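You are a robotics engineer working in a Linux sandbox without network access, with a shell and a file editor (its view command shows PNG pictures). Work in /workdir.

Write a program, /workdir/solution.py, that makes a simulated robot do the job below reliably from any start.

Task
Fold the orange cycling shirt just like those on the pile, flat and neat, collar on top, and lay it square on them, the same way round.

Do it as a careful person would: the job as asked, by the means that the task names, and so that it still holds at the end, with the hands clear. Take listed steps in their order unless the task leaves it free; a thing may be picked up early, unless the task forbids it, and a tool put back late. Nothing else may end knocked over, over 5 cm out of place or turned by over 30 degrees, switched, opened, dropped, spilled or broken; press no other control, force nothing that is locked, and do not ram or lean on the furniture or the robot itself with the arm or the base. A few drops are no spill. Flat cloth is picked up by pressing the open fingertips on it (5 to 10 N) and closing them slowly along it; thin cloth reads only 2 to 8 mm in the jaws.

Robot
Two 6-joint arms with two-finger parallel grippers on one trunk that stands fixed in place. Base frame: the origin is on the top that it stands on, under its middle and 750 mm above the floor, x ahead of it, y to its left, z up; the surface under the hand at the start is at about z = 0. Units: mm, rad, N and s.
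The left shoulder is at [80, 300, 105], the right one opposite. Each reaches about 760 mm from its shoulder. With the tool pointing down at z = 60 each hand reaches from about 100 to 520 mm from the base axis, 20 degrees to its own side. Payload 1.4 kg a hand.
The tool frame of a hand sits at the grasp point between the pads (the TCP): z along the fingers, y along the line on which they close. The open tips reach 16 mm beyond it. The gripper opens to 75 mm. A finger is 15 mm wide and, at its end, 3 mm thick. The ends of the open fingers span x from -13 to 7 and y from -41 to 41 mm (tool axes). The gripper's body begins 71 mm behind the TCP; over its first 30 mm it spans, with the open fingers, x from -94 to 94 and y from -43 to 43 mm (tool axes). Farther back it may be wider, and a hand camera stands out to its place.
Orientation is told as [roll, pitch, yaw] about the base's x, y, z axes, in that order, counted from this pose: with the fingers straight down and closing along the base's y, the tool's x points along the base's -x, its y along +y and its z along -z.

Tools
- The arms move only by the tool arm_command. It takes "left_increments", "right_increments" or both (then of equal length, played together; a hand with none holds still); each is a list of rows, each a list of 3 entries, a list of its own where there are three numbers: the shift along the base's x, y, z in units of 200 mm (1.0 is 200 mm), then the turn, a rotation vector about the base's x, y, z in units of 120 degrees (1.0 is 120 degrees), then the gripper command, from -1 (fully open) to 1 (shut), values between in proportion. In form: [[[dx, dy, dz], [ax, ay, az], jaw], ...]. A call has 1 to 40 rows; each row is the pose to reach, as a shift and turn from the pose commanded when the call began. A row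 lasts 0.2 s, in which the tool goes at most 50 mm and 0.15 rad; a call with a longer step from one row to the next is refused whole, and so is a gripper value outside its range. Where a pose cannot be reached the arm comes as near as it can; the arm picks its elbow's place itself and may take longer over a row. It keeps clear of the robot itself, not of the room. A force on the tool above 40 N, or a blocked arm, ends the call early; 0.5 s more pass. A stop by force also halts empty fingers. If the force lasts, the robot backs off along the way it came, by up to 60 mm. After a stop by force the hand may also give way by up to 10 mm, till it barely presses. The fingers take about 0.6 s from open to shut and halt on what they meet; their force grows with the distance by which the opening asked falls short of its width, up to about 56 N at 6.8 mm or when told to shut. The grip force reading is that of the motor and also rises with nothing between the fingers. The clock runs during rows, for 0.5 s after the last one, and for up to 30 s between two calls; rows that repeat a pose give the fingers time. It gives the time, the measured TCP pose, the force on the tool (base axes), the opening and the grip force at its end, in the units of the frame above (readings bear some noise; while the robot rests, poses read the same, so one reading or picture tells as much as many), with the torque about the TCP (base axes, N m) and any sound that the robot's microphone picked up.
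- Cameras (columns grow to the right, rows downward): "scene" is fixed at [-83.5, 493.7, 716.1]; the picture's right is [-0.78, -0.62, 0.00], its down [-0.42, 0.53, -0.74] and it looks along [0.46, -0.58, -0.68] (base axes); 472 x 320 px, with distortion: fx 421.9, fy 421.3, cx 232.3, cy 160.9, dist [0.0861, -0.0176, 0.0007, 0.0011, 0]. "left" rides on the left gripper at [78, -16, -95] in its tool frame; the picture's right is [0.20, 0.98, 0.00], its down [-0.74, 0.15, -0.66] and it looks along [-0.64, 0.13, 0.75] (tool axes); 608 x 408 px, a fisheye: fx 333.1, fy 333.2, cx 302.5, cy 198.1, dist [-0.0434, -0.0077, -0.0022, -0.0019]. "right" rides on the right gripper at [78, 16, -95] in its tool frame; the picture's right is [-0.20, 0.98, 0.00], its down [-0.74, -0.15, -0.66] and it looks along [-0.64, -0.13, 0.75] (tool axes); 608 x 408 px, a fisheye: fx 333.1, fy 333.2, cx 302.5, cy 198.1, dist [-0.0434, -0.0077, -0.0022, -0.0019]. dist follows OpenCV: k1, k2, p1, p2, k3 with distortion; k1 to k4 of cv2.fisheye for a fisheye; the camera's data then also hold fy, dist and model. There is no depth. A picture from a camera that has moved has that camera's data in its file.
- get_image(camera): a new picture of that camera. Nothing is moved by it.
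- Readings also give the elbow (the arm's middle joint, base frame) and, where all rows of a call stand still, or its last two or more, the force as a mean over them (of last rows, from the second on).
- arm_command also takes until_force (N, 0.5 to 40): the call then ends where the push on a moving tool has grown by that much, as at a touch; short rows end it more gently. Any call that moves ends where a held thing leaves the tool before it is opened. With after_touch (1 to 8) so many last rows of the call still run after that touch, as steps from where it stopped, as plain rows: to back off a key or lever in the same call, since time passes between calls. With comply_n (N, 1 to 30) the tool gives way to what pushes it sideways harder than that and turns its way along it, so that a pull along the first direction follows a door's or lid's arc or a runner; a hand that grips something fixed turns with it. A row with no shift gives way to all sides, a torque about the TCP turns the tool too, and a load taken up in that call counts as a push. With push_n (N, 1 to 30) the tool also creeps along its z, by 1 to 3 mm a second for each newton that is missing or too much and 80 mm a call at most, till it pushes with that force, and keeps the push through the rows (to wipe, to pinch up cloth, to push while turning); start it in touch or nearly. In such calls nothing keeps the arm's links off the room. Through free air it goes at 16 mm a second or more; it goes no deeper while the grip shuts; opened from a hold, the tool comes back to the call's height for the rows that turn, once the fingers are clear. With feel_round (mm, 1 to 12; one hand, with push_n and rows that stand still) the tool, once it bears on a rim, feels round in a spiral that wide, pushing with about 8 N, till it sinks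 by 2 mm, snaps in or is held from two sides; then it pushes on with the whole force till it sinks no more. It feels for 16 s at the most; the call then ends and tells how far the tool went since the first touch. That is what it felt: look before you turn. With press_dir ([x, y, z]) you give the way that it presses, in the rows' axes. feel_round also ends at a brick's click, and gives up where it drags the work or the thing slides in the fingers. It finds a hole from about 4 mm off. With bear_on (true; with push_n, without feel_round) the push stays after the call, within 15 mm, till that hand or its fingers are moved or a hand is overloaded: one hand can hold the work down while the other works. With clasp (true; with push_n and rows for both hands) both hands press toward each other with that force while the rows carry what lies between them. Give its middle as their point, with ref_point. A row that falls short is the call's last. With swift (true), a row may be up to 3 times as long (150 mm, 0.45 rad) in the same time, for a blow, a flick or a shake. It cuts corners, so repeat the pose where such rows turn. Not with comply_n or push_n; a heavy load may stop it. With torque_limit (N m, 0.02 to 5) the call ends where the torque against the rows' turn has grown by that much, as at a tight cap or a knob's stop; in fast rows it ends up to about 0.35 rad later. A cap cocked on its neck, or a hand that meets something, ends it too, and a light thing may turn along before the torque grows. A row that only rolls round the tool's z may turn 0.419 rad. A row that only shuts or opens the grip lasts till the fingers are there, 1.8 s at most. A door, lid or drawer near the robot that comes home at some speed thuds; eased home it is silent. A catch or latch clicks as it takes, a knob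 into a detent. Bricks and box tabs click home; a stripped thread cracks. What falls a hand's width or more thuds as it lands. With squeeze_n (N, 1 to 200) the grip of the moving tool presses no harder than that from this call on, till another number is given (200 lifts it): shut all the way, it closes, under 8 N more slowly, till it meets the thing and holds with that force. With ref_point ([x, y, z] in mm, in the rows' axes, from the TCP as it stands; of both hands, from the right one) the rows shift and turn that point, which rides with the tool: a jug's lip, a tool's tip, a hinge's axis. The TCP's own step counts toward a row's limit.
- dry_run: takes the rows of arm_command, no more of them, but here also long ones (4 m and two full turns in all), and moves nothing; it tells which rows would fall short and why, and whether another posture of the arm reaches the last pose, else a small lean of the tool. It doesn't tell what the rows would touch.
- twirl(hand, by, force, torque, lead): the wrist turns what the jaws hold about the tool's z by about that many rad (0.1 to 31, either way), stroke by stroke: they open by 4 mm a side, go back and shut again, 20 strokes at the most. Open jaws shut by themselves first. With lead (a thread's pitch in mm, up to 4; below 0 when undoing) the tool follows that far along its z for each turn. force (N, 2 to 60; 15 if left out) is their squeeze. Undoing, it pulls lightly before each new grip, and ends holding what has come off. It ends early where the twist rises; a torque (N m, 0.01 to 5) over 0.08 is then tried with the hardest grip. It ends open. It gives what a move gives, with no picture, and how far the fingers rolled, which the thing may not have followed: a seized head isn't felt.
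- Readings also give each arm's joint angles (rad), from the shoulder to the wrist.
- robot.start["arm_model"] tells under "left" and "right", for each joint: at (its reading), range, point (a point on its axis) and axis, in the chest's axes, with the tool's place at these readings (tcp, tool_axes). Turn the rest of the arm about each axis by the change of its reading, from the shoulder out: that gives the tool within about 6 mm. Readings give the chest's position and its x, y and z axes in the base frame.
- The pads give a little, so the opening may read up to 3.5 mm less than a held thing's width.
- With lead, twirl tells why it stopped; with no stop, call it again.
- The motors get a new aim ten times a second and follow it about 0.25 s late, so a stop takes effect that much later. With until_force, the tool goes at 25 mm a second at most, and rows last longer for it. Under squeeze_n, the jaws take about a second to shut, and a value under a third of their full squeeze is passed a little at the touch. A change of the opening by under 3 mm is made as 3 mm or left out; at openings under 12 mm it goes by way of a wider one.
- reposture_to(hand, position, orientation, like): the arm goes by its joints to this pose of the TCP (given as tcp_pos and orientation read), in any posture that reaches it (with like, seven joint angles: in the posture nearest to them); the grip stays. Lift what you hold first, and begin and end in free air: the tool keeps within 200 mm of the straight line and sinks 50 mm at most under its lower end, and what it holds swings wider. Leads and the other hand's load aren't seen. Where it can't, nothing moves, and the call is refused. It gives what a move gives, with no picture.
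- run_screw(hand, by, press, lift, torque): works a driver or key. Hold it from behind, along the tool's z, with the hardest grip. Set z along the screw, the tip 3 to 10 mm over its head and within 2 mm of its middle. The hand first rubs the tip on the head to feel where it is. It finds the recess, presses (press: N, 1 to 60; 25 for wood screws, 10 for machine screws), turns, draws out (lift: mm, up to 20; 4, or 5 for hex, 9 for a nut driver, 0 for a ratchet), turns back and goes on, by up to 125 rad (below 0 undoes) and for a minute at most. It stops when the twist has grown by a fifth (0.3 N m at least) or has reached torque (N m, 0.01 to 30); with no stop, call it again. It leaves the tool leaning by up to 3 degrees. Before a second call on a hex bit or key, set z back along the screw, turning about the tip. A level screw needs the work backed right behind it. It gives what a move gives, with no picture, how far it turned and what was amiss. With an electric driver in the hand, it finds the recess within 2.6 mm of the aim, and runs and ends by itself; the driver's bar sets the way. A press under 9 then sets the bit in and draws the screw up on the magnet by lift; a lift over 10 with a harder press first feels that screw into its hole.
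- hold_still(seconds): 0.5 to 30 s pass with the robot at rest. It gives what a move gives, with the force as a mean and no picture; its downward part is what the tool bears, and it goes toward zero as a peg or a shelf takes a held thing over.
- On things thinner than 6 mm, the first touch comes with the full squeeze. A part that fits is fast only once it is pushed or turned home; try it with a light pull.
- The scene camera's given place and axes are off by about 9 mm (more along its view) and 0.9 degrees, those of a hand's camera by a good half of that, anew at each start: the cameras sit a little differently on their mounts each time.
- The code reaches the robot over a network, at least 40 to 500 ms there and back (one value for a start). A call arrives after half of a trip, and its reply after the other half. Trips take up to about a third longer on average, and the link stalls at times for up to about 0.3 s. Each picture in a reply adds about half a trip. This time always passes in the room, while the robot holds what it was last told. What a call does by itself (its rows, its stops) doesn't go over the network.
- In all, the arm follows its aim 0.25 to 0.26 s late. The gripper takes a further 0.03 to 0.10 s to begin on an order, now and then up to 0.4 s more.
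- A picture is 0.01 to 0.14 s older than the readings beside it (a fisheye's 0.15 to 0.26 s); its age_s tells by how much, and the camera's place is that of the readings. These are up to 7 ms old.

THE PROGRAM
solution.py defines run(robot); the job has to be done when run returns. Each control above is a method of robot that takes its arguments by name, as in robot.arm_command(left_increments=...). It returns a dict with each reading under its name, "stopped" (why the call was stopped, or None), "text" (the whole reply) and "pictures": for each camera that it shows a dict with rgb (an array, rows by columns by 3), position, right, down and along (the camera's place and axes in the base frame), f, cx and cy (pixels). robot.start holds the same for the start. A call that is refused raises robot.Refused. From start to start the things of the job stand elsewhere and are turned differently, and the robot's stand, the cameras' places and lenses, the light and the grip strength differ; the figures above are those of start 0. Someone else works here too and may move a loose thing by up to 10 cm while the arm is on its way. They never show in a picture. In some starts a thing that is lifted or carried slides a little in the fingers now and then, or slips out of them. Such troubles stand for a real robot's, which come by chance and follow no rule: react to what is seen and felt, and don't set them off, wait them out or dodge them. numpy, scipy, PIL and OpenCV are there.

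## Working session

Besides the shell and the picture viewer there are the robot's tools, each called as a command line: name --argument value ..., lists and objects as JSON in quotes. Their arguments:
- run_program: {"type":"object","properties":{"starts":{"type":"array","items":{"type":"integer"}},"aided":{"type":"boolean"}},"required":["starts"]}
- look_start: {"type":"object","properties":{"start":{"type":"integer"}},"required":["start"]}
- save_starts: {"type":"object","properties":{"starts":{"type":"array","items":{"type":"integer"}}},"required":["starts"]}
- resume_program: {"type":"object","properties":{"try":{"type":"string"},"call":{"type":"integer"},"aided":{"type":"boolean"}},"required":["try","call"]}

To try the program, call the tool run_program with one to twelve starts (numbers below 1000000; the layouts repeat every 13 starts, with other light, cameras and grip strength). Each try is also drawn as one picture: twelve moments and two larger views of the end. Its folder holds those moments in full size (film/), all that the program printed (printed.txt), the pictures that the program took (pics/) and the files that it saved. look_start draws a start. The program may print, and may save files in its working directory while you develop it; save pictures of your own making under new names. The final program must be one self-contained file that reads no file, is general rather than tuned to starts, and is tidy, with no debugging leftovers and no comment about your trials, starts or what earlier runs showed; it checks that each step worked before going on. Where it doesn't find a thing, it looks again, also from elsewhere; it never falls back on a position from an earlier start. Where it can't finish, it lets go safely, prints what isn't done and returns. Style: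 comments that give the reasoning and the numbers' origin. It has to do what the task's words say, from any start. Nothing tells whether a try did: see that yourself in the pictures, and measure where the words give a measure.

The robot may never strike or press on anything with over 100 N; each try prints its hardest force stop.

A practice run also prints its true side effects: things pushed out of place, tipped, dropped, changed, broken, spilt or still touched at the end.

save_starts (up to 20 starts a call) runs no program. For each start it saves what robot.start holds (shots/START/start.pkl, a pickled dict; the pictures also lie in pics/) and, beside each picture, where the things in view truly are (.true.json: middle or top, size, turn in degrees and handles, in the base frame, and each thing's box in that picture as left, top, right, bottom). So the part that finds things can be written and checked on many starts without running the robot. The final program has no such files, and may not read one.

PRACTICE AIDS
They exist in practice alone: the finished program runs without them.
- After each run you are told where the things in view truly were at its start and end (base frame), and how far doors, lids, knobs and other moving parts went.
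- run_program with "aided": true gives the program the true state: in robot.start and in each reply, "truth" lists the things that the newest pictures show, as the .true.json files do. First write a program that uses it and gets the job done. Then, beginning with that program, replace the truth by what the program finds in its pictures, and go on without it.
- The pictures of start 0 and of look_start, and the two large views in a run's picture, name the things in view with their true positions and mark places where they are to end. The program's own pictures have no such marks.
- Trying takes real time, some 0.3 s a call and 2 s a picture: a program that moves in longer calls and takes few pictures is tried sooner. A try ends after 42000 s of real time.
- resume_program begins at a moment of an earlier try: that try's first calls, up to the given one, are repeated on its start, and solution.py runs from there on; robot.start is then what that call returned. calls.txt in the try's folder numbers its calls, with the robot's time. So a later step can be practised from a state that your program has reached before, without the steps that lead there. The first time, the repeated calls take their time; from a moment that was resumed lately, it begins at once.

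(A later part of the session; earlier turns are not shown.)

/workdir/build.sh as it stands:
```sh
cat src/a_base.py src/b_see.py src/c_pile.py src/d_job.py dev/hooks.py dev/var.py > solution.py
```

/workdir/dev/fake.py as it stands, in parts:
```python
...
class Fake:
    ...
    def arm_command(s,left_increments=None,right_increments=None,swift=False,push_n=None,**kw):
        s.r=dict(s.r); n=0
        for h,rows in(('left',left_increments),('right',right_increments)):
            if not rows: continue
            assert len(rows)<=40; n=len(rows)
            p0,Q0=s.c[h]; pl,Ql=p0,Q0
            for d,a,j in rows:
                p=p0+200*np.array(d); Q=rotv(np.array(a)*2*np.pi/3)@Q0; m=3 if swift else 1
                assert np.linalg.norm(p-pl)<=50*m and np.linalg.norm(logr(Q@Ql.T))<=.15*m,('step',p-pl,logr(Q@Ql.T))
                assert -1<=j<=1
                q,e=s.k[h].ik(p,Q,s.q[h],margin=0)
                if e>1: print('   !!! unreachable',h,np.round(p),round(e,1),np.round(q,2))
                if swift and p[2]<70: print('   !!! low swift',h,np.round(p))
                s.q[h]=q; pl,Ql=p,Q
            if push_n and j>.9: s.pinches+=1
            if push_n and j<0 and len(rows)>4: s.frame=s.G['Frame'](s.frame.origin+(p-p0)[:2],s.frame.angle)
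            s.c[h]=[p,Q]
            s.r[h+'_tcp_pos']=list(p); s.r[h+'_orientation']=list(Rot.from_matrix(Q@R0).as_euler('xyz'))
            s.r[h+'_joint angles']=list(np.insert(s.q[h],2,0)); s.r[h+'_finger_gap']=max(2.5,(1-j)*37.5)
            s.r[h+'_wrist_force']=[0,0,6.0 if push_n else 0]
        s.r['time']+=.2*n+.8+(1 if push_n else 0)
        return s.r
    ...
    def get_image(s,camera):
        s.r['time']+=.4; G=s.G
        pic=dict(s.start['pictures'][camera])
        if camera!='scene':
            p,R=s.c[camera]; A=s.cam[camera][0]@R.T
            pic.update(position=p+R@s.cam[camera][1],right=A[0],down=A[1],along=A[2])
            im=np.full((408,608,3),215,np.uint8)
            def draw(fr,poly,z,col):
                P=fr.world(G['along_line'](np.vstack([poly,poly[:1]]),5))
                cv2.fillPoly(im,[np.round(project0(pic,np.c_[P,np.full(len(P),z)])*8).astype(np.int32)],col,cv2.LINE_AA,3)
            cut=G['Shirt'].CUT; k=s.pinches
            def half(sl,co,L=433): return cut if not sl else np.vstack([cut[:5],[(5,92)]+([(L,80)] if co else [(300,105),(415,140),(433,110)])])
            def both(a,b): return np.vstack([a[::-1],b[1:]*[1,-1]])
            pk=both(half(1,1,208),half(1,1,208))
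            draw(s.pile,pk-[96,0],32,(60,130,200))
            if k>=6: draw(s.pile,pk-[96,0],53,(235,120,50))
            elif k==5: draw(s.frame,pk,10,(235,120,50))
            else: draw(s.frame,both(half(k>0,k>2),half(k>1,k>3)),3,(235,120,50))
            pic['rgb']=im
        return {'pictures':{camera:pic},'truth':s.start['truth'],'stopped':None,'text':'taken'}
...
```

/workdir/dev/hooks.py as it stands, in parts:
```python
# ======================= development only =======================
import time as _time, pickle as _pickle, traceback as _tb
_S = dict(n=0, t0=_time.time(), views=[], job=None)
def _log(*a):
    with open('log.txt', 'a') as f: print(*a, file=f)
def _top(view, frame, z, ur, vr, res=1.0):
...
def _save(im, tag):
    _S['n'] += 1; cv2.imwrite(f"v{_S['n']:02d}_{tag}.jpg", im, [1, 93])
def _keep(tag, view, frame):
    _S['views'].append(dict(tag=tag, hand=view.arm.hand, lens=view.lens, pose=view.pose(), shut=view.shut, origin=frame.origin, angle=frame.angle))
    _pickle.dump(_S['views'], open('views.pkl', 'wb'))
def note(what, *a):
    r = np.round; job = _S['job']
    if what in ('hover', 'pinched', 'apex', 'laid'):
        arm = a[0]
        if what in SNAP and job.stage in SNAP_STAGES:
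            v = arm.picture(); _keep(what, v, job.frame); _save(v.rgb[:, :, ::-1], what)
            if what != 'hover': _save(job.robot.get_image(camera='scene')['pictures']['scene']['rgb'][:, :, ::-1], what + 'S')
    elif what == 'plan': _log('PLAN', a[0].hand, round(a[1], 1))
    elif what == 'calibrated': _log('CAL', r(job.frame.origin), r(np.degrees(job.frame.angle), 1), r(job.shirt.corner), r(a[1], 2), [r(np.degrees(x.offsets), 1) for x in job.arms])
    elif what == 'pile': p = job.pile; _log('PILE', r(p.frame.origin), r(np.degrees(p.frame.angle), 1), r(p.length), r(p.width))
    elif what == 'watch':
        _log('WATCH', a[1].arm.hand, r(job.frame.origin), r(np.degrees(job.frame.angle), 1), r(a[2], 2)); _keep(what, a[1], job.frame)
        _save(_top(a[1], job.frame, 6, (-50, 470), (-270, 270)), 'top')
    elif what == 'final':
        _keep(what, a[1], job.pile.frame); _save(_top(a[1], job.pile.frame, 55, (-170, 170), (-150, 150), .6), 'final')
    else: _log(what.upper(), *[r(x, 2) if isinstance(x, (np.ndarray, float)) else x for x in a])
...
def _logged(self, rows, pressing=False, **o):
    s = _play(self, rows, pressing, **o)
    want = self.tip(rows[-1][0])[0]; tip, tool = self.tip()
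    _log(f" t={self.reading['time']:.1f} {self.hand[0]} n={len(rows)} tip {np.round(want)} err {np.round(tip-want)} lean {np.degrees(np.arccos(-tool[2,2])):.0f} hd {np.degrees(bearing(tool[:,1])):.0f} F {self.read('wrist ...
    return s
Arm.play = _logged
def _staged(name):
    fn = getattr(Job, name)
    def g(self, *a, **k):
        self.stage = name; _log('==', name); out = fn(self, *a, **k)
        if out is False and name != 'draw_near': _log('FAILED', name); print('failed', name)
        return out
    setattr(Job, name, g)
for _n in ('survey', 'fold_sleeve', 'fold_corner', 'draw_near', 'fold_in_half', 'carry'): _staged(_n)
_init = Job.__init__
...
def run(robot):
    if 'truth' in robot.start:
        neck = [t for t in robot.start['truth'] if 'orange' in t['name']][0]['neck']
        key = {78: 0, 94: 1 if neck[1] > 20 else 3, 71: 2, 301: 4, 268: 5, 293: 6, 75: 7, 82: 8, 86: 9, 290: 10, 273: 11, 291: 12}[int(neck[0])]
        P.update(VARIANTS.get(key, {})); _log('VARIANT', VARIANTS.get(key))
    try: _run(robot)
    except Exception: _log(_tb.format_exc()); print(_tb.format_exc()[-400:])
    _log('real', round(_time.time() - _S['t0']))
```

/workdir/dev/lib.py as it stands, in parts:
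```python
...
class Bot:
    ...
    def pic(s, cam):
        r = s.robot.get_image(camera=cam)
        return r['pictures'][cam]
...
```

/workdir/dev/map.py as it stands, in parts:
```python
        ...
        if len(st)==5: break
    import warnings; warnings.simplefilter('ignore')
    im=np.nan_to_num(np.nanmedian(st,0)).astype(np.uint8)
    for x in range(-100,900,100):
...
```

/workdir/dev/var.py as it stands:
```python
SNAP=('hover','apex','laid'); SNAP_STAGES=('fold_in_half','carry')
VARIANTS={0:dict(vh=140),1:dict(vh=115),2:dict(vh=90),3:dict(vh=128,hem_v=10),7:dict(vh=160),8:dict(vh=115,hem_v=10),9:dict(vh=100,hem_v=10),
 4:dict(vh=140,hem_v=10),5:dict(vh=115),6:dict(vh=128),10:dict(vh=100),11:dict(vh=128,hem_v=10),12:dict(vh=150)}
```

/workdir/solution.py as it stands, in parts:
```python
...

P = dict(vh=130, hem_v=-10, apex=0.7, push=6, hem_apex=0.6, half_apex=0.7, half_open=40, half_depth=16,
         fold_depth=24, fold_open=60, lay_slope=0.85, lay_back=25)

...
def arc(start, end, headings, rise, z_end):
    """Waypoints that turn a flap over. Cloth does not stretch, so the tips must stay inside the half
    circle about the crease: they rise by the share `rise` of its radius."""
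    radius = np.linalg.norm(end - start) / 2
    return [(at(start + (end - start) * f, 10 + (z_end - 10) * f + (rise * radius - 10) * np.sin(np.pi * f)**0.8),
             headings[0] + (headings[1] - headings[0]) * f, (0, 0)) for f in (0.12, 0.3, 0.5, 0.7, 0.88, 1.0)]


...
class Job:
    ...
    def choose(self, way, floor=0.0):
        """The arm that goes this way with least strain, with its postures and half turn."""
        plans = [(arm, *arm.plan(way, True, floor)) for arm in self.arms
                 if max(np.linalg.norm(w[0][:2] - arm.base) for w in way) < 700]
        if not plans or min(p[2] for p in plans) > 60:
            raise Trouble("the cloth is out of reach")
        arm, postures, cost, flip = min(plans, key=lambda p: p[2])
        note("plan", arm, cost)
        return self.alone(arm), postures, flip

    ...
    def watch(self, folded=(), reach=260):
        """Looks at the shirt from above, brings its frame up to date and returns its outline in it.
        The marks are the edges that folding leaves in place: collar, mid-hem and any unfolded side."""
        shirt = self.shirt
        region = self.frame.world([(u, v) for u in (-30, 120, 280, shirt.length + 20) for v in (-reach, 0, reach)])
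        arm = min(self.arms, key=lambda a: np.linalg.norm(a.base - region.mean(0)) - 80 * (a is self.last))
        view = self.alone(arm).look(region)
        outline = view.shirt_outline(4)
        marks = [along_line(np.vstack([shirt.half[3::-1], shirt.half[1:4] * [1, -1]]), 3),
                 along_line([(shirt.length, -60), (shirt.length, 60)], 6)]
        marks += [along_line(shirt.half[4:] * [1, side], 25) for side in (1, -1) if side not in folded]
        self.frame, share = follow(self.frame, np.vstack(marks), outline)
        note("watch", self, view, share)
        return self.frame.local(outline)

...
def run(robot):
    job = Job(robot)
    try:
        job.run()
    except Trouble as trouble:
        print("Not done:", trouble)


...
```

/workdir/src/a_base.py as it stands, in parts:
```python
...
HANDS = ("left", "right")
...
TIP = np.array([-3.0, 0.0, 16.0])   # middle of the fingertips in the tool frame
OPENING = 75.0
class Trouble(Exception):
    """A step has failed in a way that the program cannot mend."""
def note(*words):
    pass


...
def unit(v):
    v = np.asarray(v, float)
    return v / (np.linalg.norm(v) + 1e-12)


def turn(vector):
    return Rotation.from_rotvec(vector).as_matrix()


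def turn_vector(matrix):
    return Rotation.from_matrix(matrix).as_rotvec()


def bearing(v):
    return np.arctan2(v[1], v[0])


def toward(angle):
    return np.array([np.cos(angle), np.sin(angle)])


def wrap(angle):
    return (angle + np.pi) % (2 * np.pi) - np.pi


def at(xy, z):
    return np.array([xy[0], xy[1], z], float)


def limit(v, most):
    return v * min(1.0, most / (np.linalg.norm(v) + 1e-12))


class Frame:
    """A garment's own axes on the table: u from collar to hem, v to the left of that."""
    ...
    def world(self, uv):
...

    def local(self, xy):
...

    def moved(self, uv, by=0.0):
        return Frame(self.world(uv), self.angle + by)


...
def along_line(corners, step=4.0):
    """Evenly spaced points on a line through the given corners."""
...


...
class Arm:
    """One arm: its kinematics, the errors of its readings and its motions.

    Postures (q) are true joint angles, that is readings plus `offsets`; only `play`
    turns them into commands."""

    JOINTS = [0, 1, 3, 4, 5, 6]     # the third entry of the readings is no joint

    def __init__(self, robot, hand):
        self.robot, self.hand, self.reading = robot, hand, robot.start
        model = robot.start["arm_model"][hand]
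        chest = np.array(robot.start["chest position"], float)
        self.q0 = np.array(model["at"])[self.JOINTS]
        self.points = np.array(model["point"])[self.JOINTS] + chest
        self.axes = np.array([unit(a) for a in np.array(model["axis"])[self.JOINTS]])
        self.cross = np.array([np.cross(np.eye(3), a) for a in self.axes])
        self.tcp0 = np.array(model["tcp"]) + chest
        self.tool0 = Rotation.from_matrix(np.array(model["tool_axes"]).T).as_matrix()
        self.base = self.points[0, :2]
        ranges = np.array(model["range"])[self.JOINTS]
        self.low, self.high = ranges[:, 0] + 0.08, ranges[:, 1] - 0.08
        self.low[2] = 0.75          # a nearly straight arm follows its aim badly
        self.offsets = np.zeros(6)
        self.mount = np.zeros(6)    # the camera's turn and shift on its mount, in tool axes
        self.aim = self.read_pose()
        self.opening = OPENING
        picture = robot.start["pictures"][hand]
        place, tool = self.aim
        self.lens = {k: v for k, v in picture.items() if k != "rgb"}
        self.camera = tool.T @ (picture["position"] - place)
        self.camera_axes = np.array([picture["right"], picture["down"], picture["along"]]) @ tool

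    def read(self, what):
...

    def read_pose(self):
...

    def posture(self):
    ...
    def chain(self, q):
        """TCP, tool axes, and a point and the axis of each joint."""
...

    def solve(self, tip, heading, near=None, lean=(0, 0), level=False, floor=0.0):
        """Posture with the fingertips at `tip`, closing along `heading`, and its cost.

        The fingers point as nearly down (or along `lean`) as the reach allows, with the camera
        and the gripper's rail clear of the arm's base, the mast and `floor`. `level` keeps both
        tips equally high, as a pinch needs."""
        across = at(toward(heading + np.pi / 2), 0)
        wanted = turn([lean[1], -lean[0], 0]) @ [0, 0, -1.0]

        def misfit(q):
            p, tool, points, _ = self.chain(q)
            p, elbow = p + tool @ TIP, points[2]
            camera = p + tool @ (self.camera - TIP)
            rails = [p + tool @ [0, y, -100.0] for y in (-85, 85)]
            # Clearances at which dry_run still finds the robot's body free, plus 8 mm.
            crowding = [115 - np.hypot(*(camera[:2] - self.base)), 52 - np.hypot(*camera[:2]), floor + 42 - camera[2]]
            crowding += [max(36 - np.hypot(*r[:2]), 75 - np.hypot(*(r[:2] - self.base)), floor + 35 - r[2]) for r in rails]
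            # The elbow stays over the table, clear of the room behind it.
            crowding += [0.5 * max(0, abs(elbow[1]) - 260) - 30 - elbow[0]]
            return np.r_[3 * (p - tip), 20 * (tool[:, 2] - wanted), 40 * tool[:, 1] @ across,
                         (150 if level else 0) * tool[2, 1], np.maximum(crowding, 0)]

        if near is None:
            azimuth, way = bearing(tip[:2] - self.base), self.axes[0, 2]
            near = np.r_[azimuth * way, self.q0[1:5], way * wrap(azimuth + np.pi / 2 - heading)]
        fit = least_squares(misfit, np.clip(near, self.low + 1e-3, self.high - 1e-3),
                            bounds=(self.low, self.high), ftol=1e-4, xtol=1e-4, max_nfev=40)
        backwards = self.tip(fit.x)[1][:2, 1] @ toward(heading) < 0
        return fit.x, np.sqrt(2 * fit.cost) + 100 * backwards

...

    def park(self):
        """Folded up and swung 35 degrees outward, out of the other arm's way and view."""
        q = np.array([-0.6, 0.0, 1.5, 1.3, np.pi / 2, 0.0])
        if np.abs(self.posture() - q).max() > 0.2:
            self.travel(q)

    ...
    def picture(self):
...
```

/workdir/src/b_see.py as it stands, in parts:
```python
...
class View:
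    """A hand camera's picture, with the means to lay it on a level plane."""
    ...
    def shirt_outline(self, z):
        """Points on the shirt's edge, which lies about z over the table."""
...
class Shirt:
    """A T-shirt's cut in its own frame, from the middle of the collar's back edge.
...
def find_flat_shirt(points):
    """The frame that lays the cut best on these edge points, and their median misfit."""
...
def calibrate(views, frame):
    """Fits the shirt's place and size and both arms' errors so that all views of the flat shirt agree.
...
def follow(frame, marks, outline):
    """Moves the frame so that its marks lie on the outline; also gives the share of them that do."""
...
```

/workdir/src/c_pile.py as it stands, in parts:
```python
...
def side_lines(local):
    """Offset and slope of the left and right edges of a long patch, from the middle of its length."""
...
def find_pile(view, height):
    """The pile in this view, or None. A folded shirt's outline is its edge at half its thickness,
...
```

```bash
cd /workdir && python3 - <<'E'
s=open('src/a_base.py').read()
a=s.index("    def solve(self"); b=s.index("    def park(self)")
new='''    def solve(self, tip, heading, near=None, lean=(0, 0), level=False, floor=0.0, partner=None):
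        """Posture with the fingertips at `tip`, closing along `heading`, and its cost.

        The fingers point as nearly down (or along `lean`) as the reach allows, with the camera
        and the gripper's rail clear of the arm's base, the mast, `floor` and the other hand, whose
        tips are at `partner`. `level` keeps both tips equally high, as a pinch needs."""
        across = at(toward(heading + np.pi / 2), 0)
        wanted = turn([lean[1], -lean[0], 0]) @ [0, 0, -1.0]

        def misfit(q):
            p, tool, points, _ = self.chain(q)
            p, elbow = p + tool @ TIP, points[2]
            camera = p + tool @ (self.camera - TIP)
            rails = [p + tool @ [0, y, -100.0] for y in (-85, 85)]
            # Clearances at which dry_run still finds the robot's body free, plus 8 mm.
            crowding = [115 - np.hypot(*(camera[:2] - self.base)), 52 - np.hypot(*camera[:2]), floor + 42 - camera[2]]
            crowding += [max(36 - np.hypot(*r[:2]), 75 - np.hypot(*(r[:2] - self.base)), floor + 35 - r[2]) for r in rails]
            # The elbow stays over the table, clear of the room behind it.
            crowding += [0.5 * max(0, abs(elbow[1]) - 260) - 30 - elbow[0]]
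            if partner is not None:     # each hand keeps to its own half
                gap = (partner - tip)[:2]
                crowding += [(part - tip)[:2] @ unit(gap) + 35 - np.linalg.norm(gap) / 2 for part in (camera, points[4])]
            return np.r_[3 * (p - tip), 20 * (tool[:, 2] - wanted), 40 * tool[:, 1] @ across,
                         (150 if level else 0) * tool[2, 1], np.maximum(crowding, 0)]

        if near is None:
            azimuth, way = bearing(tip[:2] - self.base), self.axes[0, 2]
            near = np.r_[azimuth * way, self.q0[1:5], way * wrap(azimuth + np.pi / 2 - heading)]
        fit = least_squares(misfit, np.clip(near, self.low + 1e-3, self.high - 1e-3),
                            bounds=(self.low, self.high), ftol=1e-4, xtol=1e-4, max_nfev=40)
        backwards = self.tip(fit.x)[1][:2, 1] @ toward(heading) < 0
        return fit.x, np.sqrt(2 * fit.cost) + 100 * backwards

    def plan(self, way, level=1, partner=None):
        """Postures through the waypoints (tip, heading, lean), the first `level` of them level, with
        the jaws whichever way round suits the whole way best. Returns them and the worst cost."""
        best = None
        for flip in (0, np.pi):
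            postures, worst = [], 0
            for i, (tip, heading, lean) in enumerate(way):
                q, cost = self.solve(tip, heading + flip, postures[-1] if postures else None, lean, i < level,
                                     partner=partner and partner[i][0])
                postures.append(q)
                worst = max(worst, cost * (1.5 if i < level else 1))
                if best and worst > best[1]:
                    break
            if not best or worst < best[1]:
                best = postures, worst
        return best

    def shifted(self, q, by, level=False):
        """The posture with the fingertips moved by so much."""
        tip, tool = self.tip(q)
        return self.solve(tip + by, bearing(tool[:, 1]), q, level=level)[0]

    def aimed_posture(self):
        q = self.posture() - self.offsets
        for _ in range(4):
            place, tool, points, axes = self.chain(q)
            J = np.vstack([np.cross(axes, place - points).T, 200 * axes.T])
            error = np.r_[self.aim[0] - place, 200 * turn_vector(self.aim[1] @ tool.T)]
            q = q + np.linalg.solve(J.T @ J + 10 * np.eye(6), J.T @ error)
        return q + self.offsets

    def row_count(self, a, b, step, swing):
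        """How many rows lead from posture a to b, each of `step` mm and `swing` rad at most."""
        poses = [self.chain(a + (b - a) * f)[:2] for f in np.linspace(0, 1, 9)]
        return int(np.ceil(8 * max(max(np.linalg.norm(p[0] - o[0]) / step, np.linalg.norm(turn_vector(p[1] @ o[1].T)) / swing)
                                   for o, p in zip(poses, poses[1:]))))

    def pressed(self, q, newtons):
        """The aim that makes the soft joints press the fingertips straight down from posture q."""
        _, _, points, axes = self.chain(q)
        torques = np.cross(axes, self.tip(q)[0] - points)[:, 2] * -newtons / 1000
        return q + torques / self.STIFFNESS

    def travel(self, q, opening=None):
        """A quick move through free air."""
        stopped = move({self: [q, q]}, 125, opening, swift=True)
        if stopped:
            raise Trouble(f"the {self.hand} arm was stopped on its way ({stopped})")

'''
s=s[:a]+new+s[b:]
s=s.replace("""    JOINTS = [0, 1, 3, 4, 5, 6]     # the third entry of the readings is no joint
""","""    JOINTS = [0, 1, 3, 4, 5, 6]     # the third entry of the readings is no joint
    STIFFNESS = np.array([80, 80, 80, 10, 10, 10.0])    # N m per rad
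""")
s=s.replace("        self.opening = OPENING\n","        self.opening, self.unsure = OPENING, False\n")
s+='''

def move(ways, step, opening=None, touching=False, **options):
    """Leads one arm or both through their postures, in time with each other and in rows of `step` mm
    at most. `opening` may be a list, with one for each posture. Returns why the robot stopped, or None."""
    arms = list(ways)
    now = [arm.aimed_posture() for arm in arms]
    openings = np.broadcast_to(arms[0].opening if opening is None else opening, len(ways[arms[0]]))
    jaws, rows = arms[0].opening if np.ndim(opening) else openings[0], []
    for goals, wanted in zip(zip(*ways.values()), openings):
        n = max(1, *(arm.row_count(a, b, step, 0.39 if options.get("swift") else 0.13) for arm, a, b in zip(arms, now, goals)))
        rows += [([a + (b - a) * i / n for a, b in zip(now, goals)], jaws + (wanted - jaws) * i / n) for i in range(1, n + 1)]
        now, jaws = goals, wanted
    for first in range(0, len(rows), 40):
        increments, aims = {arm.hand + "_increments": [] for arm in arms}, {}
        for postures, jaws in rows[first:first + 40]:
            for arm, q in zip(arms, postures):
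                place, tool = aims[arm] = arm.chain(q - arm.offsets)[:2]
                increments[arm.hand + "_increments"].append(
                    [((place - arm.aim[0]) / 200).tolist(), (turn_vector(tool @ arm.aim[1].T) / np.radians(120)).tolist(),
                     float(np.clip(1 - 2 * jaws / OPENING, -1, 1))])
        reading = arms[0].robot.arm_command(**increments, **options)
        for arm, (place, tool) in aims.items():
            arm.reading, arm.opening = reading, jaws
            got, got_tool = arm.read_pose()
            note("moved", arm, rows, (place, tool), options)
            if reading["stopped"]:
                arm.aim = got, got_tool
            elif touching:
                arm.aim, arm.unsure = (place, tool), arm.unsure or "push_n" in options
            else:
                # Joint friction explains up to 12 mm. Beyond that, or after a push, the robot has
                # moved its own aim, and the next rows make up for it.
                arm.aim = (got + limit(place - got, 4.0 if arm.unsure else 12.0),
                           turn(limit(turn_vector(tool @ got_tool.T), 0.04)) @ got_tool)
                arm.unsure = False
        if reading["stopped"]:
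            return reading["stopped"]
    return None
'''
open('src/a_base.py','w').write(s)
E
cat > dev/search.py <<'E'
import pickle,sys,json
G={}; exec(open('/workdir/src/a_base.py').read()+open('/workdir/src/b_see.py').read(),G); globals().update(G)
class R: start=pickle.load(open('/workdir/shots/4/start.pkl','rb'))
L,Rr=Arm(R,'left'),Arm(R,'right')
def cost(f):
    ways={}
    for s in(1,-1):
        ways[s]=[(at(f.world([u,s*80]),z),f.angle+np.pi/2,(0,0)) for u,z in((420,2),(220,140),(20,25))]
    return L.plan(ways[1],1,ways[-1])[1],Rr.plan(ways[-1],1,ways[1])[1]
for ang in(15,25,35,45):
    print('dir',ang)
    for y in(-200,-240,-280,-320):
        print(y,'  '.join('%3.0f/%3.0f'%cost(Frame((x,y),np.radians(ang))) for x in(130,160,190,220,250)))
E
python3 dev/search.py
```

```text
dir 15
-200 103/ 12  103/ 10   23/ 13   32/ 16   46/ 20
-240  19/ 12   24/  9   33/ 12   45/ 16   60/ 19
-280  27/100   36/101   47/102   60/103   77/ 19
-320  40/100   50/101   63/100   78/103   97/104
dir 25
-200 102/ 11  102/ 11  103/ 14  103/ 17   21/ 23
-240 103/ 10  103/ 10   17/ 13   21/ 16   26/ 20
-280   5/100   10/101   15/102   23/103   39/104
-320  13/100   17/100   23/102   40/103   52/104
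dir 35
-200   1/  9    1/ 12  102/103  103/ 18  103/ 25
-240   2/101  102/101  103/102  103/103    6/104
-280   3/100    3/101  104/100    6/103   12/104
-320   6/100    6/100    8/100   14/103   18/104
dir 45
-200   0/ 10    1/ 13    1/103    1/104  102/105
-240   1/101    2/102    2/102    2/103    3/104
-280   4/100    4/100    4/102    4/103    5/104
-320   7/103    7/100    6/100    5/102    8/103
```

```bash
cd /workdir && python3 - <<'E'
s=open('src/a_base.py').read()
s=s.replace("""        across = at(toward(heading + np.pi / 2), 0)
        wanted =""","        wanted =")
s=s.replace("40 * tool[:, 1] @ across,","40 * wrap(bearing(tool[:, 1]) - heading),")
s=s.replace("""        backwards = self.tip(fit.x)[1][:2, 1] @ toward(heading) < 0
        return fit.x, np.sqrt(2 * fit.cost) + 100 * backwards""","        return fit.x, np.sqrt(2 * fit.cost)")
open('src/a_base.py','w').write(s)
E
sed -i 's/((420,2),(220,140),(20,25))/((420,2),(340,100),(220,140),(100,100),(20,25))/' dev/search.py; python3 dev/search.py
```

```text
dir 15
-200  13/ 12   18/ 10   23/ 13   32/ 16   46/ 20
-240  15/ 12   23/  9   33/ 12   45/ 16   61/ 19
-280  22/  8   36/  9   47/ 12   61/ 15   78/ 19
-320  41/  5   51/  8   64/ 12   80/ 15   99/ 18
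dir 25
-200   3/ 11    7/ 11    9/ 14   14/ 17   21/ 23
-240   3/ 10    5/ 10   10/ 13   17/ 16   26/ 20
-280   5/  6   10/  9   15/ 12   23/ 15   40/ 19
-320  13/  4   17/  8   23/ 11   40/ 15   54/ 18
dir 35
-200   1/  9    1/ 12    2/ 15    4/ 18    5/ 25
-240   2/  8    2/ 10    3/ 13    3/ 16    6/ 20
-280   3/  5    3/  9    4/ 12    6/ 15   12/ 18
-320   4/  4    6/  7    8/ 10   14/ 14   18/ 17
dir 45
-200   0/ 10    1/ 13    1/ 16    1/ 18    2/ 26
-240   1/  8    2/ 10    2/ 13    2/ 16    3/ 19
-280   4/  5    4/  8    4/ 11    3/ 14    4/ 17
-320   7/  3    7/  6    6/  9    5/ 12    8/ 16
```

```bash
cd /workdir && cat > src/d_job.py <<'E'


# ---------------------------------------------------------------- handling cloth

P = dict(vh=90, sleeve='c', corners=False, hem_v=0, apex=0.7, push=6, by_aim=False, half='hem', half_apex=0.65,
         lift=85, finish='two', lay_back=25, lay_slope=0.85, hem_open=48)

RING = np.array([toward(a) for a in np.arange(0, 6.2, 0.5)])


def mirror(point, a, b):
    d = unit(np.subtract(b, a))
    return 2 * (a + d * ((np.asarray(point) - a) @ d)) - point


def arc(start, end, headings, rise, z_end):
    """Waypoints that turn a flap over. Cloth does not stretch, so the tips must stay inside the half
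    circle about the crease: they rise by the share `rise` of its radius."""
    radius = np.linalg.norm(end - start) / 2
    return [(at(start + (end - start) * f, 10 + (z_end - 10) * f + (rise * radius - 10) * np.sin(np.pi * f)**0.8),
             headings[0] + (headings[1] - headings[0]) * f, (0, 0)) for f in (0.12, 0.3, 0.5, 0.7, 0.88, 1.0)]


def part(ways, first, last=None):
    return {arm: postures[first:last] for arm, postures in ways.items()}


def press(grips, opening):
    """Sets the open fingertips down from above; `grips` gives each arm's posture there.
    Returns the aims and the options that keep them pressing."""
    over = {arm: arm.shifted(q, [0, 0, 55], True) for arm, q in grips.items()}
    for arm in sorted(grips, key=lambda arm: -arm.tip()[0][2]):
        if arm.tip()[0][2] > 150:
            arm.travel(arm.shifted(over[arm], [0, 0, 55]), opening)
    move({arm: [q] for arm, q in over.items()}, 40, opening)
    note("hover", *grips)
    # Leaning, the 20 mm wide tips touch with a corner.
    down = {arm: arm.shifted(q, [0, 0, 10 * abs(arm.tip(q)[1][2, 0]) - 4], True) for arm, q in grips.items()}
    move({arm: [q] for arm, q in down.items()}, 16, touching=True)
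    if P['by_aim']:
        down = {arm: arm.pressed(arm.shifted(q, [0, 0, arm.tip()[0][2] - arm.tip(q)[0][2]], True), P['push'] + 4) for arm, q in down.items()}
        return down, {}
    return down, dict(push_n=P['push'])


def pinch(grips, opening):
    down, options = press(grips, opening)
    move({arm: [q] * 9 for arm, q in down.items()}, 16, [opening] + list(np.linspace(opening, 0, 8)), touching=True, **options)
    note("shut", *grips)
    move({arm: [arm.shifted(q, [0, 0, 24], True)] for arm, q in grips.items()}, 14)
    note("pinched", *grips)
    return all(arm.read("finger_gap") > 0.7 for arm in grips)


def let_go(arms, forward, opening=30):
    """Opens while moving on by `forward`, so that no finger rakes the flap back, and rises."""
    ways = {}
    for arm in arms:
        opened = arm.shifted(arm.aimed_posture(), at(forward, 0))
        ways[arm] = [(arm.aimed_posture() + opened) / 2, opened, arm.shifted(opened, [0, 0, 12]), arm.shifted(opened, [0, 0, 60])]
    move(ways, 20, [opening / 2] + [opening] * 3)


def fit_box(points, frame):
    """Frame (from the middle), length and width of a packet's outline that lies roughly along `frame`."""
    for _ in range(2):
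        left, right = side_lines(frame.local(points))
        frame = frame.moved([0, (left[1] + right[1]) / 2], np.arctan((left[0] + right[0]) / 2))
    u = frame.local(points)[:, 0]
    near, far = np.percentile(u, [2, 94])
    left, right = side_lines(frame.local(points) - [(near + far) / 2, 0])
    return frame.moved([(near + far) / 2, 0]), far - near, left[1] - right[1]


class Job:
    last = None

    def __init__(self, robot):
        self.robot = robot
        self.arms = [Arm(robot, hand) for hand in HANDS]
        self.frame = self.shirt = self.pile = None

    def nearest(self, point):
        return min(self.arms, key=lambda arm: np.linalg.norm(arm.base - point))

    def alone(self, arm):
        for other in self.arms:
            if other is not arm:
                other.park()
        self.last = arm
        return arm

    def choose(self, ways, level=1):
        """The arm that goes one of these ways with least strain, and its postures."""
        plans = [(arm, *arm.plan(way, level)) for arm in self.arms for way in ways
                 if max(np.linalg.norm(w[0][:2] - arm.base) for w in way) < 700]
        if not plans or min(p[2] for p in plans) > 60:
            raise Trouble("the cloth is out of reach")
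        arm, postures, cost = min(plans, key=lambda p: p[2])
        note("plan", arm, cost)
        return self.alone(arm), postures

    def both(self, one, other):
        """Each arm's postures for two ways side by side."""
        ways = sorted((one, other), key=lambda way: -way[0][0][1])
        plans = {arm: arm.plan(way, 1, partner) for arm, way, partner in zip(self.arms, ways, ways[::-1])}
        for arm, plan in plans.items():
            note("plan", arm, plan[1])
        if max(plan[1] for plan in plans.values()) > 60:
            raise Trouble("the cloth is out of reach")
        return {arm: plan[0] for arm, plan in plans.items()}

    def look(self, region):
        arm = min(self.arms, key=lambda a: np.linalg.norm(a.base - region.mean(0)) - 120 * (a is self.last))
        return self.alone(arm).look(region)

    def survey(self):
        views = [View(self.robot.start["pictures"][arm.hand], arm) for arm in self.arms]
        seen = np.vstack([view.shirt_outline(2.5) for view in views])
        middle = np.clip(np.median(seen, axis=0), [330, -260], [430, 260]) if len(seen) else np.array([350.0, 0])
        near = self.nearest(middle)
        views.append(self.alone(near).look(middle + 250 * RING))
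        frame, misfit = find_flat_shirt(views[-1].shirt_outline(2.5))
        outline = frame.world(along_line(Shirt().outline, 60))
        for arm in sorted(self.arms, key=lambda a: a is not near):
            self.alone(arm)
            if arm is not near:
                views.append(arm.look(outline))
            first = np.sign(arm.posture()[5])
            # One view from low down, with the wrist as it is when it pinches.
            middle = frame.world([200, 0]) - arm.base
            out = np.clip((np.linalg.norm(middle) - 420) / 400, 0, 0.6)
            arm.travel(np.array([bearing(middle) * arm.axes[0, 2], 0.1 + out, 1.5 - out, 1.43, np.pi / 2, 0]))
            views.append(arm.picture())
            views.append(arm.look(outline, -first))
        self.frame, self.shirt, misfit = calibrate(views, frame)
        note("calibrated", self, misfit)
        for arm, place in ((self.arms[0], (310, 460)), (self.arms[0], (270, 120)))[int(self.frame.origin[1] < -200):]:
            self.pile = find_pile(self.alone(arm).look(np.array(place) + 170 * RING), 42)
            if self.pile:
                break
        else:
            raise Trouble("no pile")
        self.half_width = self.pile.width / 2 + 3
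        note("pile", self)

    def watch(self, folded=(), reach=260):
        """Looks at the shirt from above, brings its frame up to date and returns its outline in it.
        The marks are the edges that folding leaves in place: collar, mid-hem and any unfolded side."""
        shirt = self.shirt
        view = self.look(self.frame.world([(u, v) for u in (-30, 120, 280, shirt.length + 20) for v in (-reach, 0, reach)]))
        outline = view.shirt_outline(4)
        marks = [along_line(np.vstack([shirt.half[3::-1], shirt.half[1:4] * [1, -1]]), 3),
                 along_line([(shirt.length, -60), (shirt.length, 60)], 6)]
        marks += [along_line(shirt.half[4:] * [1, side], 25) for side in (1, -1) if side not in folded]
        self.frame, share = follow(self.frame, np.vstack(marks), outline)
        note("watch", self, view, share)
        return self.frame.local(outline)

    def watch_packet(self):
        view = self.look(self.frame.origin + 175 * RING)
        self.frame, self.length, self.width = fit_box(view.shirt_outline(12), self.frame)
        note("packet", self, view)

    def turn_over(self, held, heading, opening, target, swing, forward, rise):
        """Pinches the cloth at `held` and lays that point on the target (all in the shirt's frame)."""
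        f = self.frame
        start, end, heading = f.world(held), f.world(target), f.angle + heading
        arm, postures = self.choose([[(at(start, 2), heading, (0, 0))] + arc(start, end, (heading, heading + swing), rise, 14)])
        if not pinch({arm: postures[0]}, opening):
            let_go([arm], np.zeros(2))
            return False
        move({arm: postures[1:]}, 25)
        note("laid", arm)
        let_go([arm], forward @ f.axes)
        return True

    def fold_sleeve(self, side):
        cuff = self.shirt.cuff * [1, side]
        inward = unit((cuff[0] - cuff[1])[::-1] * [1, -1]) * -side
        crease = np.array([(0, side * (self.half_width + 3)), (self.shirt.length, side * P['vh'])])
        depth, opening, across, drawn = dict(a=(2, 36, 0, 16), b=(20, 30, 0, 12), c=(10, 36, np.pi / 2, 0))[P['sleeve']]
        held = cuff.mean(0) + depth * inward
        crease = crease - drawn * inward * [[1], [0.3]]
        target = mirror(held, *crease)
        outward = target - mirror(held + inward, *crease)
        return self.turn_over(held, bearing(inward) + across, opening, target, wrap(bearing(outward) - bearing(inward)),
                              outward * (8 if across else 15), P['apex'])

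    def fold_corner(self, side, outline):
        near_hem = outline[outline[:, 0] > self.shirt.length - 130]
        corner = near_hem[np.argmax(near_hem @ [0.45, side])]
        distance = np.linalg.norm(near_hem - corner, axis=1)
        inward = unit(near_hem[(distance > 25) & (distance < 45)].mean(0) - corner)
        note("corner", corner, inward)
        target = np.array([self.shirt.length - 14, side * (P['hem_v'] + 12)])
        across = unit(inward + [0, -side])
        return self.turn_over(corner + 12 * inward, bearing(across), 40, target, wrap(-side * np.pi / 2 - bearing(across)),
                              np.array([0, -15 * side]), 0.6)

    def slide(self, point, goal, turns=(0,)):
        """Slides the shirt into the frame `goal` under two fingertips set on it about `point`."""
        a, b = self.frame.world(point), goal.world(point)
        b = b + 8 * unit(b - a)
        ways = []
        for extra in turns:
            swing = wrap(goal.angle - self.frame.angle) + extra
            if abs(swing) < 3.9:
                for first in (0, np.pi / 4, np.pi / 2, -np.pi / 4) if len(turns) > 1 else (0,):
                    ways.append([(at(a + (b - a) * f, 4), self.frame.angle + first + swing * f, (0, 0)) for f in np.linspace(0, 1, 7)])
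        arm, postures = self.choose(ways, 7)
        down, options = press({arm: postures[0]}, 74)
        if P['by_aim']:
            lower = down[arm] - arm.pressed(postures[0], P['push'] + 4)
            way = [arm.pressed(q, P['push'] + 4) + lower for q in postures]
        else:
            way = [arm.shifted(q, [0, 0, -4], True) for q in postures]
        move({arm: way[:1] + way}, 16, touching=True, **options)
        note("laid", arm)
        move({arm: [arm.shifted(postures[-1], at(-8 * unit(b - a), z)) for z in (10, 70)]}, 20)
        self.frame = goal

    def fold_in_half(self, outline):
        f, length = self.frame, self.shirt.length
        left, right = side_lines(outline)
        middle = (left + right) / 2
        if P['half'] == 'hem':
            rim = outline[(outline[:, 0] > length - 45) & (outline[:, 0] < length - 12)]
            edges = rim[:, 1].max(), rim[:, 1].min()
            u0, u1, turn_at = length - 11, 23, 100
        else:
            rim = outline[(outline[:, 0] > 15) & (outline[:, 0] < 45)]
            edges = rim[:, 1].max(), rim[:, 1].min()
            u0, u1, turn_at = 17, length - 6, 325
        half = (edges[0] - edges[1]) / 2
        note("strip", left, right, np.array(edges))
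        ways = []
        for side, edge in zip((1, -1), edges):
            start = f.world([u0, edge - side * (P['hem_open'] / 2 - 10)])
            end = f.world([u1, np.polyval(middle, u1) + side * (half - 22)])
            heading = f.angle + np.pi / 2
            way = arc(f.world([u0, edge - side * 22]), end, (heading, heading), P['half_apex'], 26)
            ways.append([(at(start, 2), heading, (0, 0))] + way)
        ways = self.both(*ways)
        if not pinch({arm: postures[0] for arm, postures in ways.items()}, P['hem_open']):
            note("missed")
        move(part(ways, 1, 4), 25)
        note("apex", *ways)
        move(part(ways, 4), 22)
        note("laid", *ways)
        let_go(ways, toward(f.angle) * 8 * np.sign(u1 - u0))
        self.frame = f.moved([turn_at, 0], 0 if P['half'] == 'hem' else np.pi)
        return True

    def lay(self, goal, height):
        """Lifts the packet by the corners of its fold and lays it down, the other side up, in `goal`."""
        f, half = self.frame, self.width / 2 - 22
        held, hang = self.length / 2 - 6, self.length - 8
        end = self.length / 2 - 8
        ways = []
        for side in (1, -1):
            way = [(at(f.world([held, side * half]), 2), f.angle, (0, 0))]
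            way += [(at(f.world([held - 0.5 * hang * s**1.5, side * half]), 20 + hang * s), f.angle, (0, 0)) for s in (0.2, 0.45, 0.7, 1)]
            lifted = f.moved([held - 0.5 * hang, 0])
            first = goal.moved([end - hang - P['lay_back'], 0])
            swing = wrap(goal.angle + np.pi - f.angle)
            for s in (0.33, 0.67, 1):
                between = Frame(lifted.origin + (first.origin - lifted.origin) * s, f.angle + swing * s)
                way.append((at(between.world([0, side * half]), hang + 20 + max(0, height - 10) * min(1, 3 * s)), between.angle, (0, 0)))
            for s in (0.15, 0.35, 0.55, 0.75, 0.9, 1):
                z = height + 10 + hang * (P['lay_slope'] * (1 - s) + (1 - P['lay_slope']) * np.sqrt(1 - s * s))
                way.append((at(goal.world([end - (hang + P['lay_back']) * (1 - s), -side * half]), z), f.angle + swing, -0.4 * s * toward(goal.angle)))
            ways.append(way)
        ways = self.both(*ways)
        if not pinch({arm: postures[0] for arm, postures in ways.items()}, 42):
            note("missed")
        move(part(ways, 1, 8), 24)
        note("apex", *ways)
        move(part(ways, 8, 11), 18)
        note("apex", *ways)
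        move(part(ways, 11), 15)
        note("laid", *ways)
        let_go(ways, 18 * toward(goal.angle), 36)
        self.frame = goal

    def draw_up(self):
        """Draws the packet from beside the pile onto it, by its near edge."""
        f, pile = self.frame, self.pile
        way_on = unit(pile.frame.origin - f.origin)
        u, v = way_on @ f.axes.T
        side = np.sign(v)
        held = np.array([np.clip(u / abs(v) * self.width / 2, -80, 80), side * (self.width / 2 - 8)])
        a, b = f.world(held), pile.frame.world(held)
        total = np.linalg.norm(b - a)
        step = total - pile.width / abs(v)
        note("draw", held, total, step)
        heights = [(0, 2), (0.3 * step, 0.6 * P['lift']), (0.7 * step, P['lift']), (step + 50, P['lift']), (step + 110, pile.height + 18), (total, pile.height + 12)]
        heading = f.angle + np.pi / 2
        arm, postures = self.choose([[(at(a + (b - a) * s / total, z), heading + wrap(pile.frame.angle - f.angle) * s / total, (0, 0)) for s, z in heights]])
        if not pinch({arm: postures[0]}, 46):
            note("missed")
        move({arm: postures[1:3]}, 14)
        note("apex", arm)
        move({arm: postures[3:4]}, 14)
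        note("apex", arm)
        move({arm: postures[4:]}, 14)
        note("laid", arm)
        let_go([arm], 18 * side * pile.frame.axes[1], 36)

    def run(self):
        self.survey()
        self.watch()
        self.fold_sleeve(1)
        self.watch([1])
        self.fold_sleeve(-1)
        outline = self.watch([1, -1], 150)
        aside = self.frame.origin[1] < -200
        if aside:
            self.slide([205, 0], Frame((185, -258), np.radians(30)))
            outline = self.watch([1, -1], 150)
        if P['corners']:
            self.fold_corner(1, outline)
            outline = self.watch([1, -1], 150)
            self.fold_corner(-1, outline)
            outline = self.watch([1, -1], 130)
        self.fold_in_half(outline)
        self.watch_packet()
        pile = self.pile.frame
        beside = Frame(pile.origin - [0, 285], pile.angle) if not aside else pile.moved([0, -265])
        if P['half'] == 'hem':
            bench = Frame((410, -130), np.radians(205)) if aside else Frame((370, 0), np.pi)
            self.slide([0, 0], bench, (0, 2 * np.pi, -2 * np.pi))
            self.watch_packet()
            if aside:
                self.lay(pile, self.pile.height)
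            else:
                self.lay(Frame((360, 20), 0), 0)
                self.watch_packet()
                self.slide([0, 0], beside)
        else:
            self.slide([0, 0], beside, (0, 2 * np.pi, -2 * np.pi))
        if not (aside and P['half'] == 'hem'):
            self.watch_packet()
            self.draw_up()
        note("final", self, self.look(pile.origin + 170 * RING))
        for arm in self.arms:
            arm.park()


def run(robot):
    job = Job(robot)
    try:
        job.run()
    except Trouble as trouble:
        print("Not done:", trouble)
E
python3 - <<'E'
s=open('/workdir/dev/hooks.py').read()
a=s.index("def note(what"); b=s.index("def _staged")
new='''_S['moves'] = []
def note(what, *a):
    r = np.round; job = _S['job']
    if what in ('hover', 'shut', 'pinched', 'apex', 'laid'):
        if what == 'pinched': _log('GAP', job.stage, *[x.read('finger_gap') for x in a])
        if what in SNAP.get(job.stage, ()):
            for arm in a:
                v = arm.picture(); _keep(what, v, job.frame); _save(v.rgb[:, :, ::-1], job.stage + '_' + what + arm.hand[0])
            if what in ('apex', 'laid') and job.stage in SCENE: _save(job.robot.get_image(camera='scene')['pictures']['scene']['rgb'][:, :, ::-1], job.stage + '_' + what + 'S')
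    elif what == 'moved':
        arm, rows, aim, o = a; tip, tool = arm.tip(); err = arm.read_pose()[0] - aim[0]; R = arm.reading
        _S['moves'].append(dict(hand=arm.hand, aim=aim, q=arm.posture() - arm.offsets, F=arm.read('wrist_force'), T=arm.read('wrist_torque'), o=o, text=R.get('text'), unsure=arm.unsure, n=len(rows)))
        _pickle.dump(_S['moves'], open('moves.pkl', 'wb'))
        _log(f" t={R['time']:.1f} {arm.hand[0]} n={len(rows)} tip {r(tip)} err {r(err)} lean {np.degrees(np.arccos(-tool[2,2])):.0f} hd {np.degrees(bearing(tool[:,1])):.0f} F {arm.read('wrist_force')} gap {arm.read('finger_gap')} q {r(arm.posture(),1)}", *o, R['stopped'] or '')
        if R['stopped']: print('stop', job.stage, R['stopped'][:60])
    elif what == 'plan': _log('PLAN', a[0].hand, round(a[1], 1))
    elif what == 'calibrated': _log('CAL', r(job.frame.origin), r(np.degrees(job.frame.angle), 1), r(job.shirt.corner), r(a[1], 2), [r(np.degrees(x.offsets), 1) for x in job.arms])
    elif what == 'pile': p = job.pile; _log('PILE', r(p.frame.origin), r(np.degrees(p.frame.angle), 1), r(p.length), r(p.width))
    elif what == 'watch':
        _log('WATCH', a[1].arm.hand, r(job.frame.origin), r(np.degrees(job.frame.angle), 1), r(a[2], 2)); _keep(what, a[1], job.frame)
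        _save(_top(a[1], job.frame, 6, (-50, 470), (-190, 190)), 'top')
    elif what == 'packet':
        _log('PACKET', a[1].arm.hand, r(job.frame.origin), r(np.degrees(job.frame.angle), 1), r(job.length), r(job.width)); _keep(what, a[1], job.frame)
        _save(_top(a[1], job.frame, 14, (-160, 160), (-150, 150), .7), 'pack')
    elif what == 'final':
        _keep(what, a[1], job.pile.frame); _save(_top(a[1], job.pile.frame, 55, (-160, 160), (-150, 150), .7), 'final')
    else: _log(what.upper(), *[r(x, 2) if isinstance(x, (np.ndarray, float)) else x for x in a])
'''
s=s[:a]+new+s[b:]
s=s.replace("('survey', 'fold_sleeve', 'fold_corner', 'draw_near', 'fold_in_half', 'carry')","STAGES").replace("for _n in STAGES","for _n in ('survey', 'fold_sleeve', 'fold_corner', 'slide', 'fold_in_half', 'lay', 'draw_up')")
s=s.replace("print(_tb.format_exc()[-400:])","print(_tb.format_exc()[-120:])")
s=s.replace("import time as _time,","import warnings; warnings.simplefilter('ignore')\nimport time as _time,")
open('/workdir/dev/hooks.py','w').write(s)
open('/workdir/dev/var.py','w').write('''SNAP=dict(fold_in_half=('hover','apex'),lay=('hover','apex','laid'),draw_up=('hover','apex','laid'),slide=('laid',)); SCENE=('fold_in_half','lay')
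VARIANTS={0:dict(half='collar',sleeve='c',lift=85),1:dict(half='collar',sleeve='b',lift=65,by_aim=True),2:dict(half='collar',sleeve='c',lift=100,vh=145,corners=True),
 3:dict(sleeve='c',by_aim=True,vh=80),7:dict(sleeve='a',vh=145,corners=True,lift=70),8:dict(sleeve='c',lift=100),9:dict(sleeve='b',lift=85),
 4:dict(sleeve='c'),5:dict(sleeve='b'),6:dict(sleeve='c',by_aim=True),10:dict(sleeve='a',by_aim=True),11:dict(sleeve='c',vh=145,corners=True),12:dict(sleeve='c',half='collar')}
''')
# fake robot: draw what the program believes
s=open('/workdir/dev/fake.py').read()
a=s.index("            if k>=6"); b=s.index("            pic['rgb']=im")
s=s[:a]+'''            job=G['_S']['job'] if '_S' in G else None
            log=open('log.txt').read() if os.path.exists('log.txt') else ''
            fr=job.frame if job and job.frame and 'fold_sleeve' in log else s.frame
            k=log.count('== fold_sleeve'); c=log.count('== fold_corner')
            if '== fold_in_half' in log: draw(fr,pk-[96,0],10,(235,120,50))
            else: draw(fr,both(half(k>0,c>0),half(k>1,c>1)),3,(235,120,50))
'''+s[b:]
s=s.replace("[(300,105),(415,140),(433,110)]","[(300,100),(433,104)]")
s=s.replace("            if push_n and j<0 and len(rows)>4: s.frame=s.G['Frame'](s.frame.origin+(p-p0)[:2],s.frame.angle)\n","")
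s=s.replace("s.r[h+'_wrist_force']=[0,0,6.0 if push_n else 0]","s.r[h+'_wrist_force']=[0,0,6.0 if push_n else 0]; s.r['stopped']=None")
open('/workdir/dev/fake.py','w').write(s)
E
sh build.sh; for i in 0 1 2 3 4 5 6 7 8 9 10 11 12; do python3 dev/fake.py $i; cp /tmp/fk/log.txt /tmp/log$i.txt; done
```

```text
start 0 sim 139 cpu 9.9 l0.0 r9.2 l6.1 r4.5 l0.0 l0.0
start 1 sim 134 cpu 10.4 l6.4 r0.0 l4.2 r5.8 l0.0 l0.0
start 2 sim 177 cpu 12.8 l0.0 r0.9 l4.8 r4.4 l3.4 r3.0 l0.0 l0.0
start 3 sim 188 cpu 13.0 l0.0 r0.0 l3.8 r7.1 r0.0 l7.7 r7.7 l0.0 l0.0
start 4 sim 162 cpu 11.5 r0.0 r6.7 r0.0 l3.4 r12.5 r0.0 l12.6 r14.3
start 5 sim 165 cpu 11.9 r0.0 r0.0 r0.0 l3.4 r12.7 r0.0 l12.6 r13.5
start 6 sim 159 cpu 11.7 r7.8 r5.1 r0.0 l3.4 r12.5 r0.0 l12.7 r13.3
start 7 sim 229 cpu 14.1 l5.7 r8.4 l5.1 r4.5 l4.4 r3.8 l0.0 l7.6 r7.7 l0.0 l0.0
start 8 sim 189 cpu 13.0 l0.0 r0.0 l3.2 r5.8 l0.0 l7.6 r7.7 l0.0 l0.0
start 9 sim 187 cpu 13.6 l5.7 r0.0 l3.3 r6.4 r0.0 l7.7 r7.7 l0.0 l0.0
start 10 sim 165 cpu 13.4 r0.0 r13.7 r0.0 l3.4 r12.6 r0.0 l17.2 r15.3
start 11 sim 199 cpu 14.9 r4.6 r3.5 r0.0 l8.6 r13.9 l6.0 r11.9 r0.0 l13.2 r11.1
start 12 sim 153 cpu 11.0 r0.0 r6.4 r0.0 l3.9 r8.9 r1.0 l0.0
```

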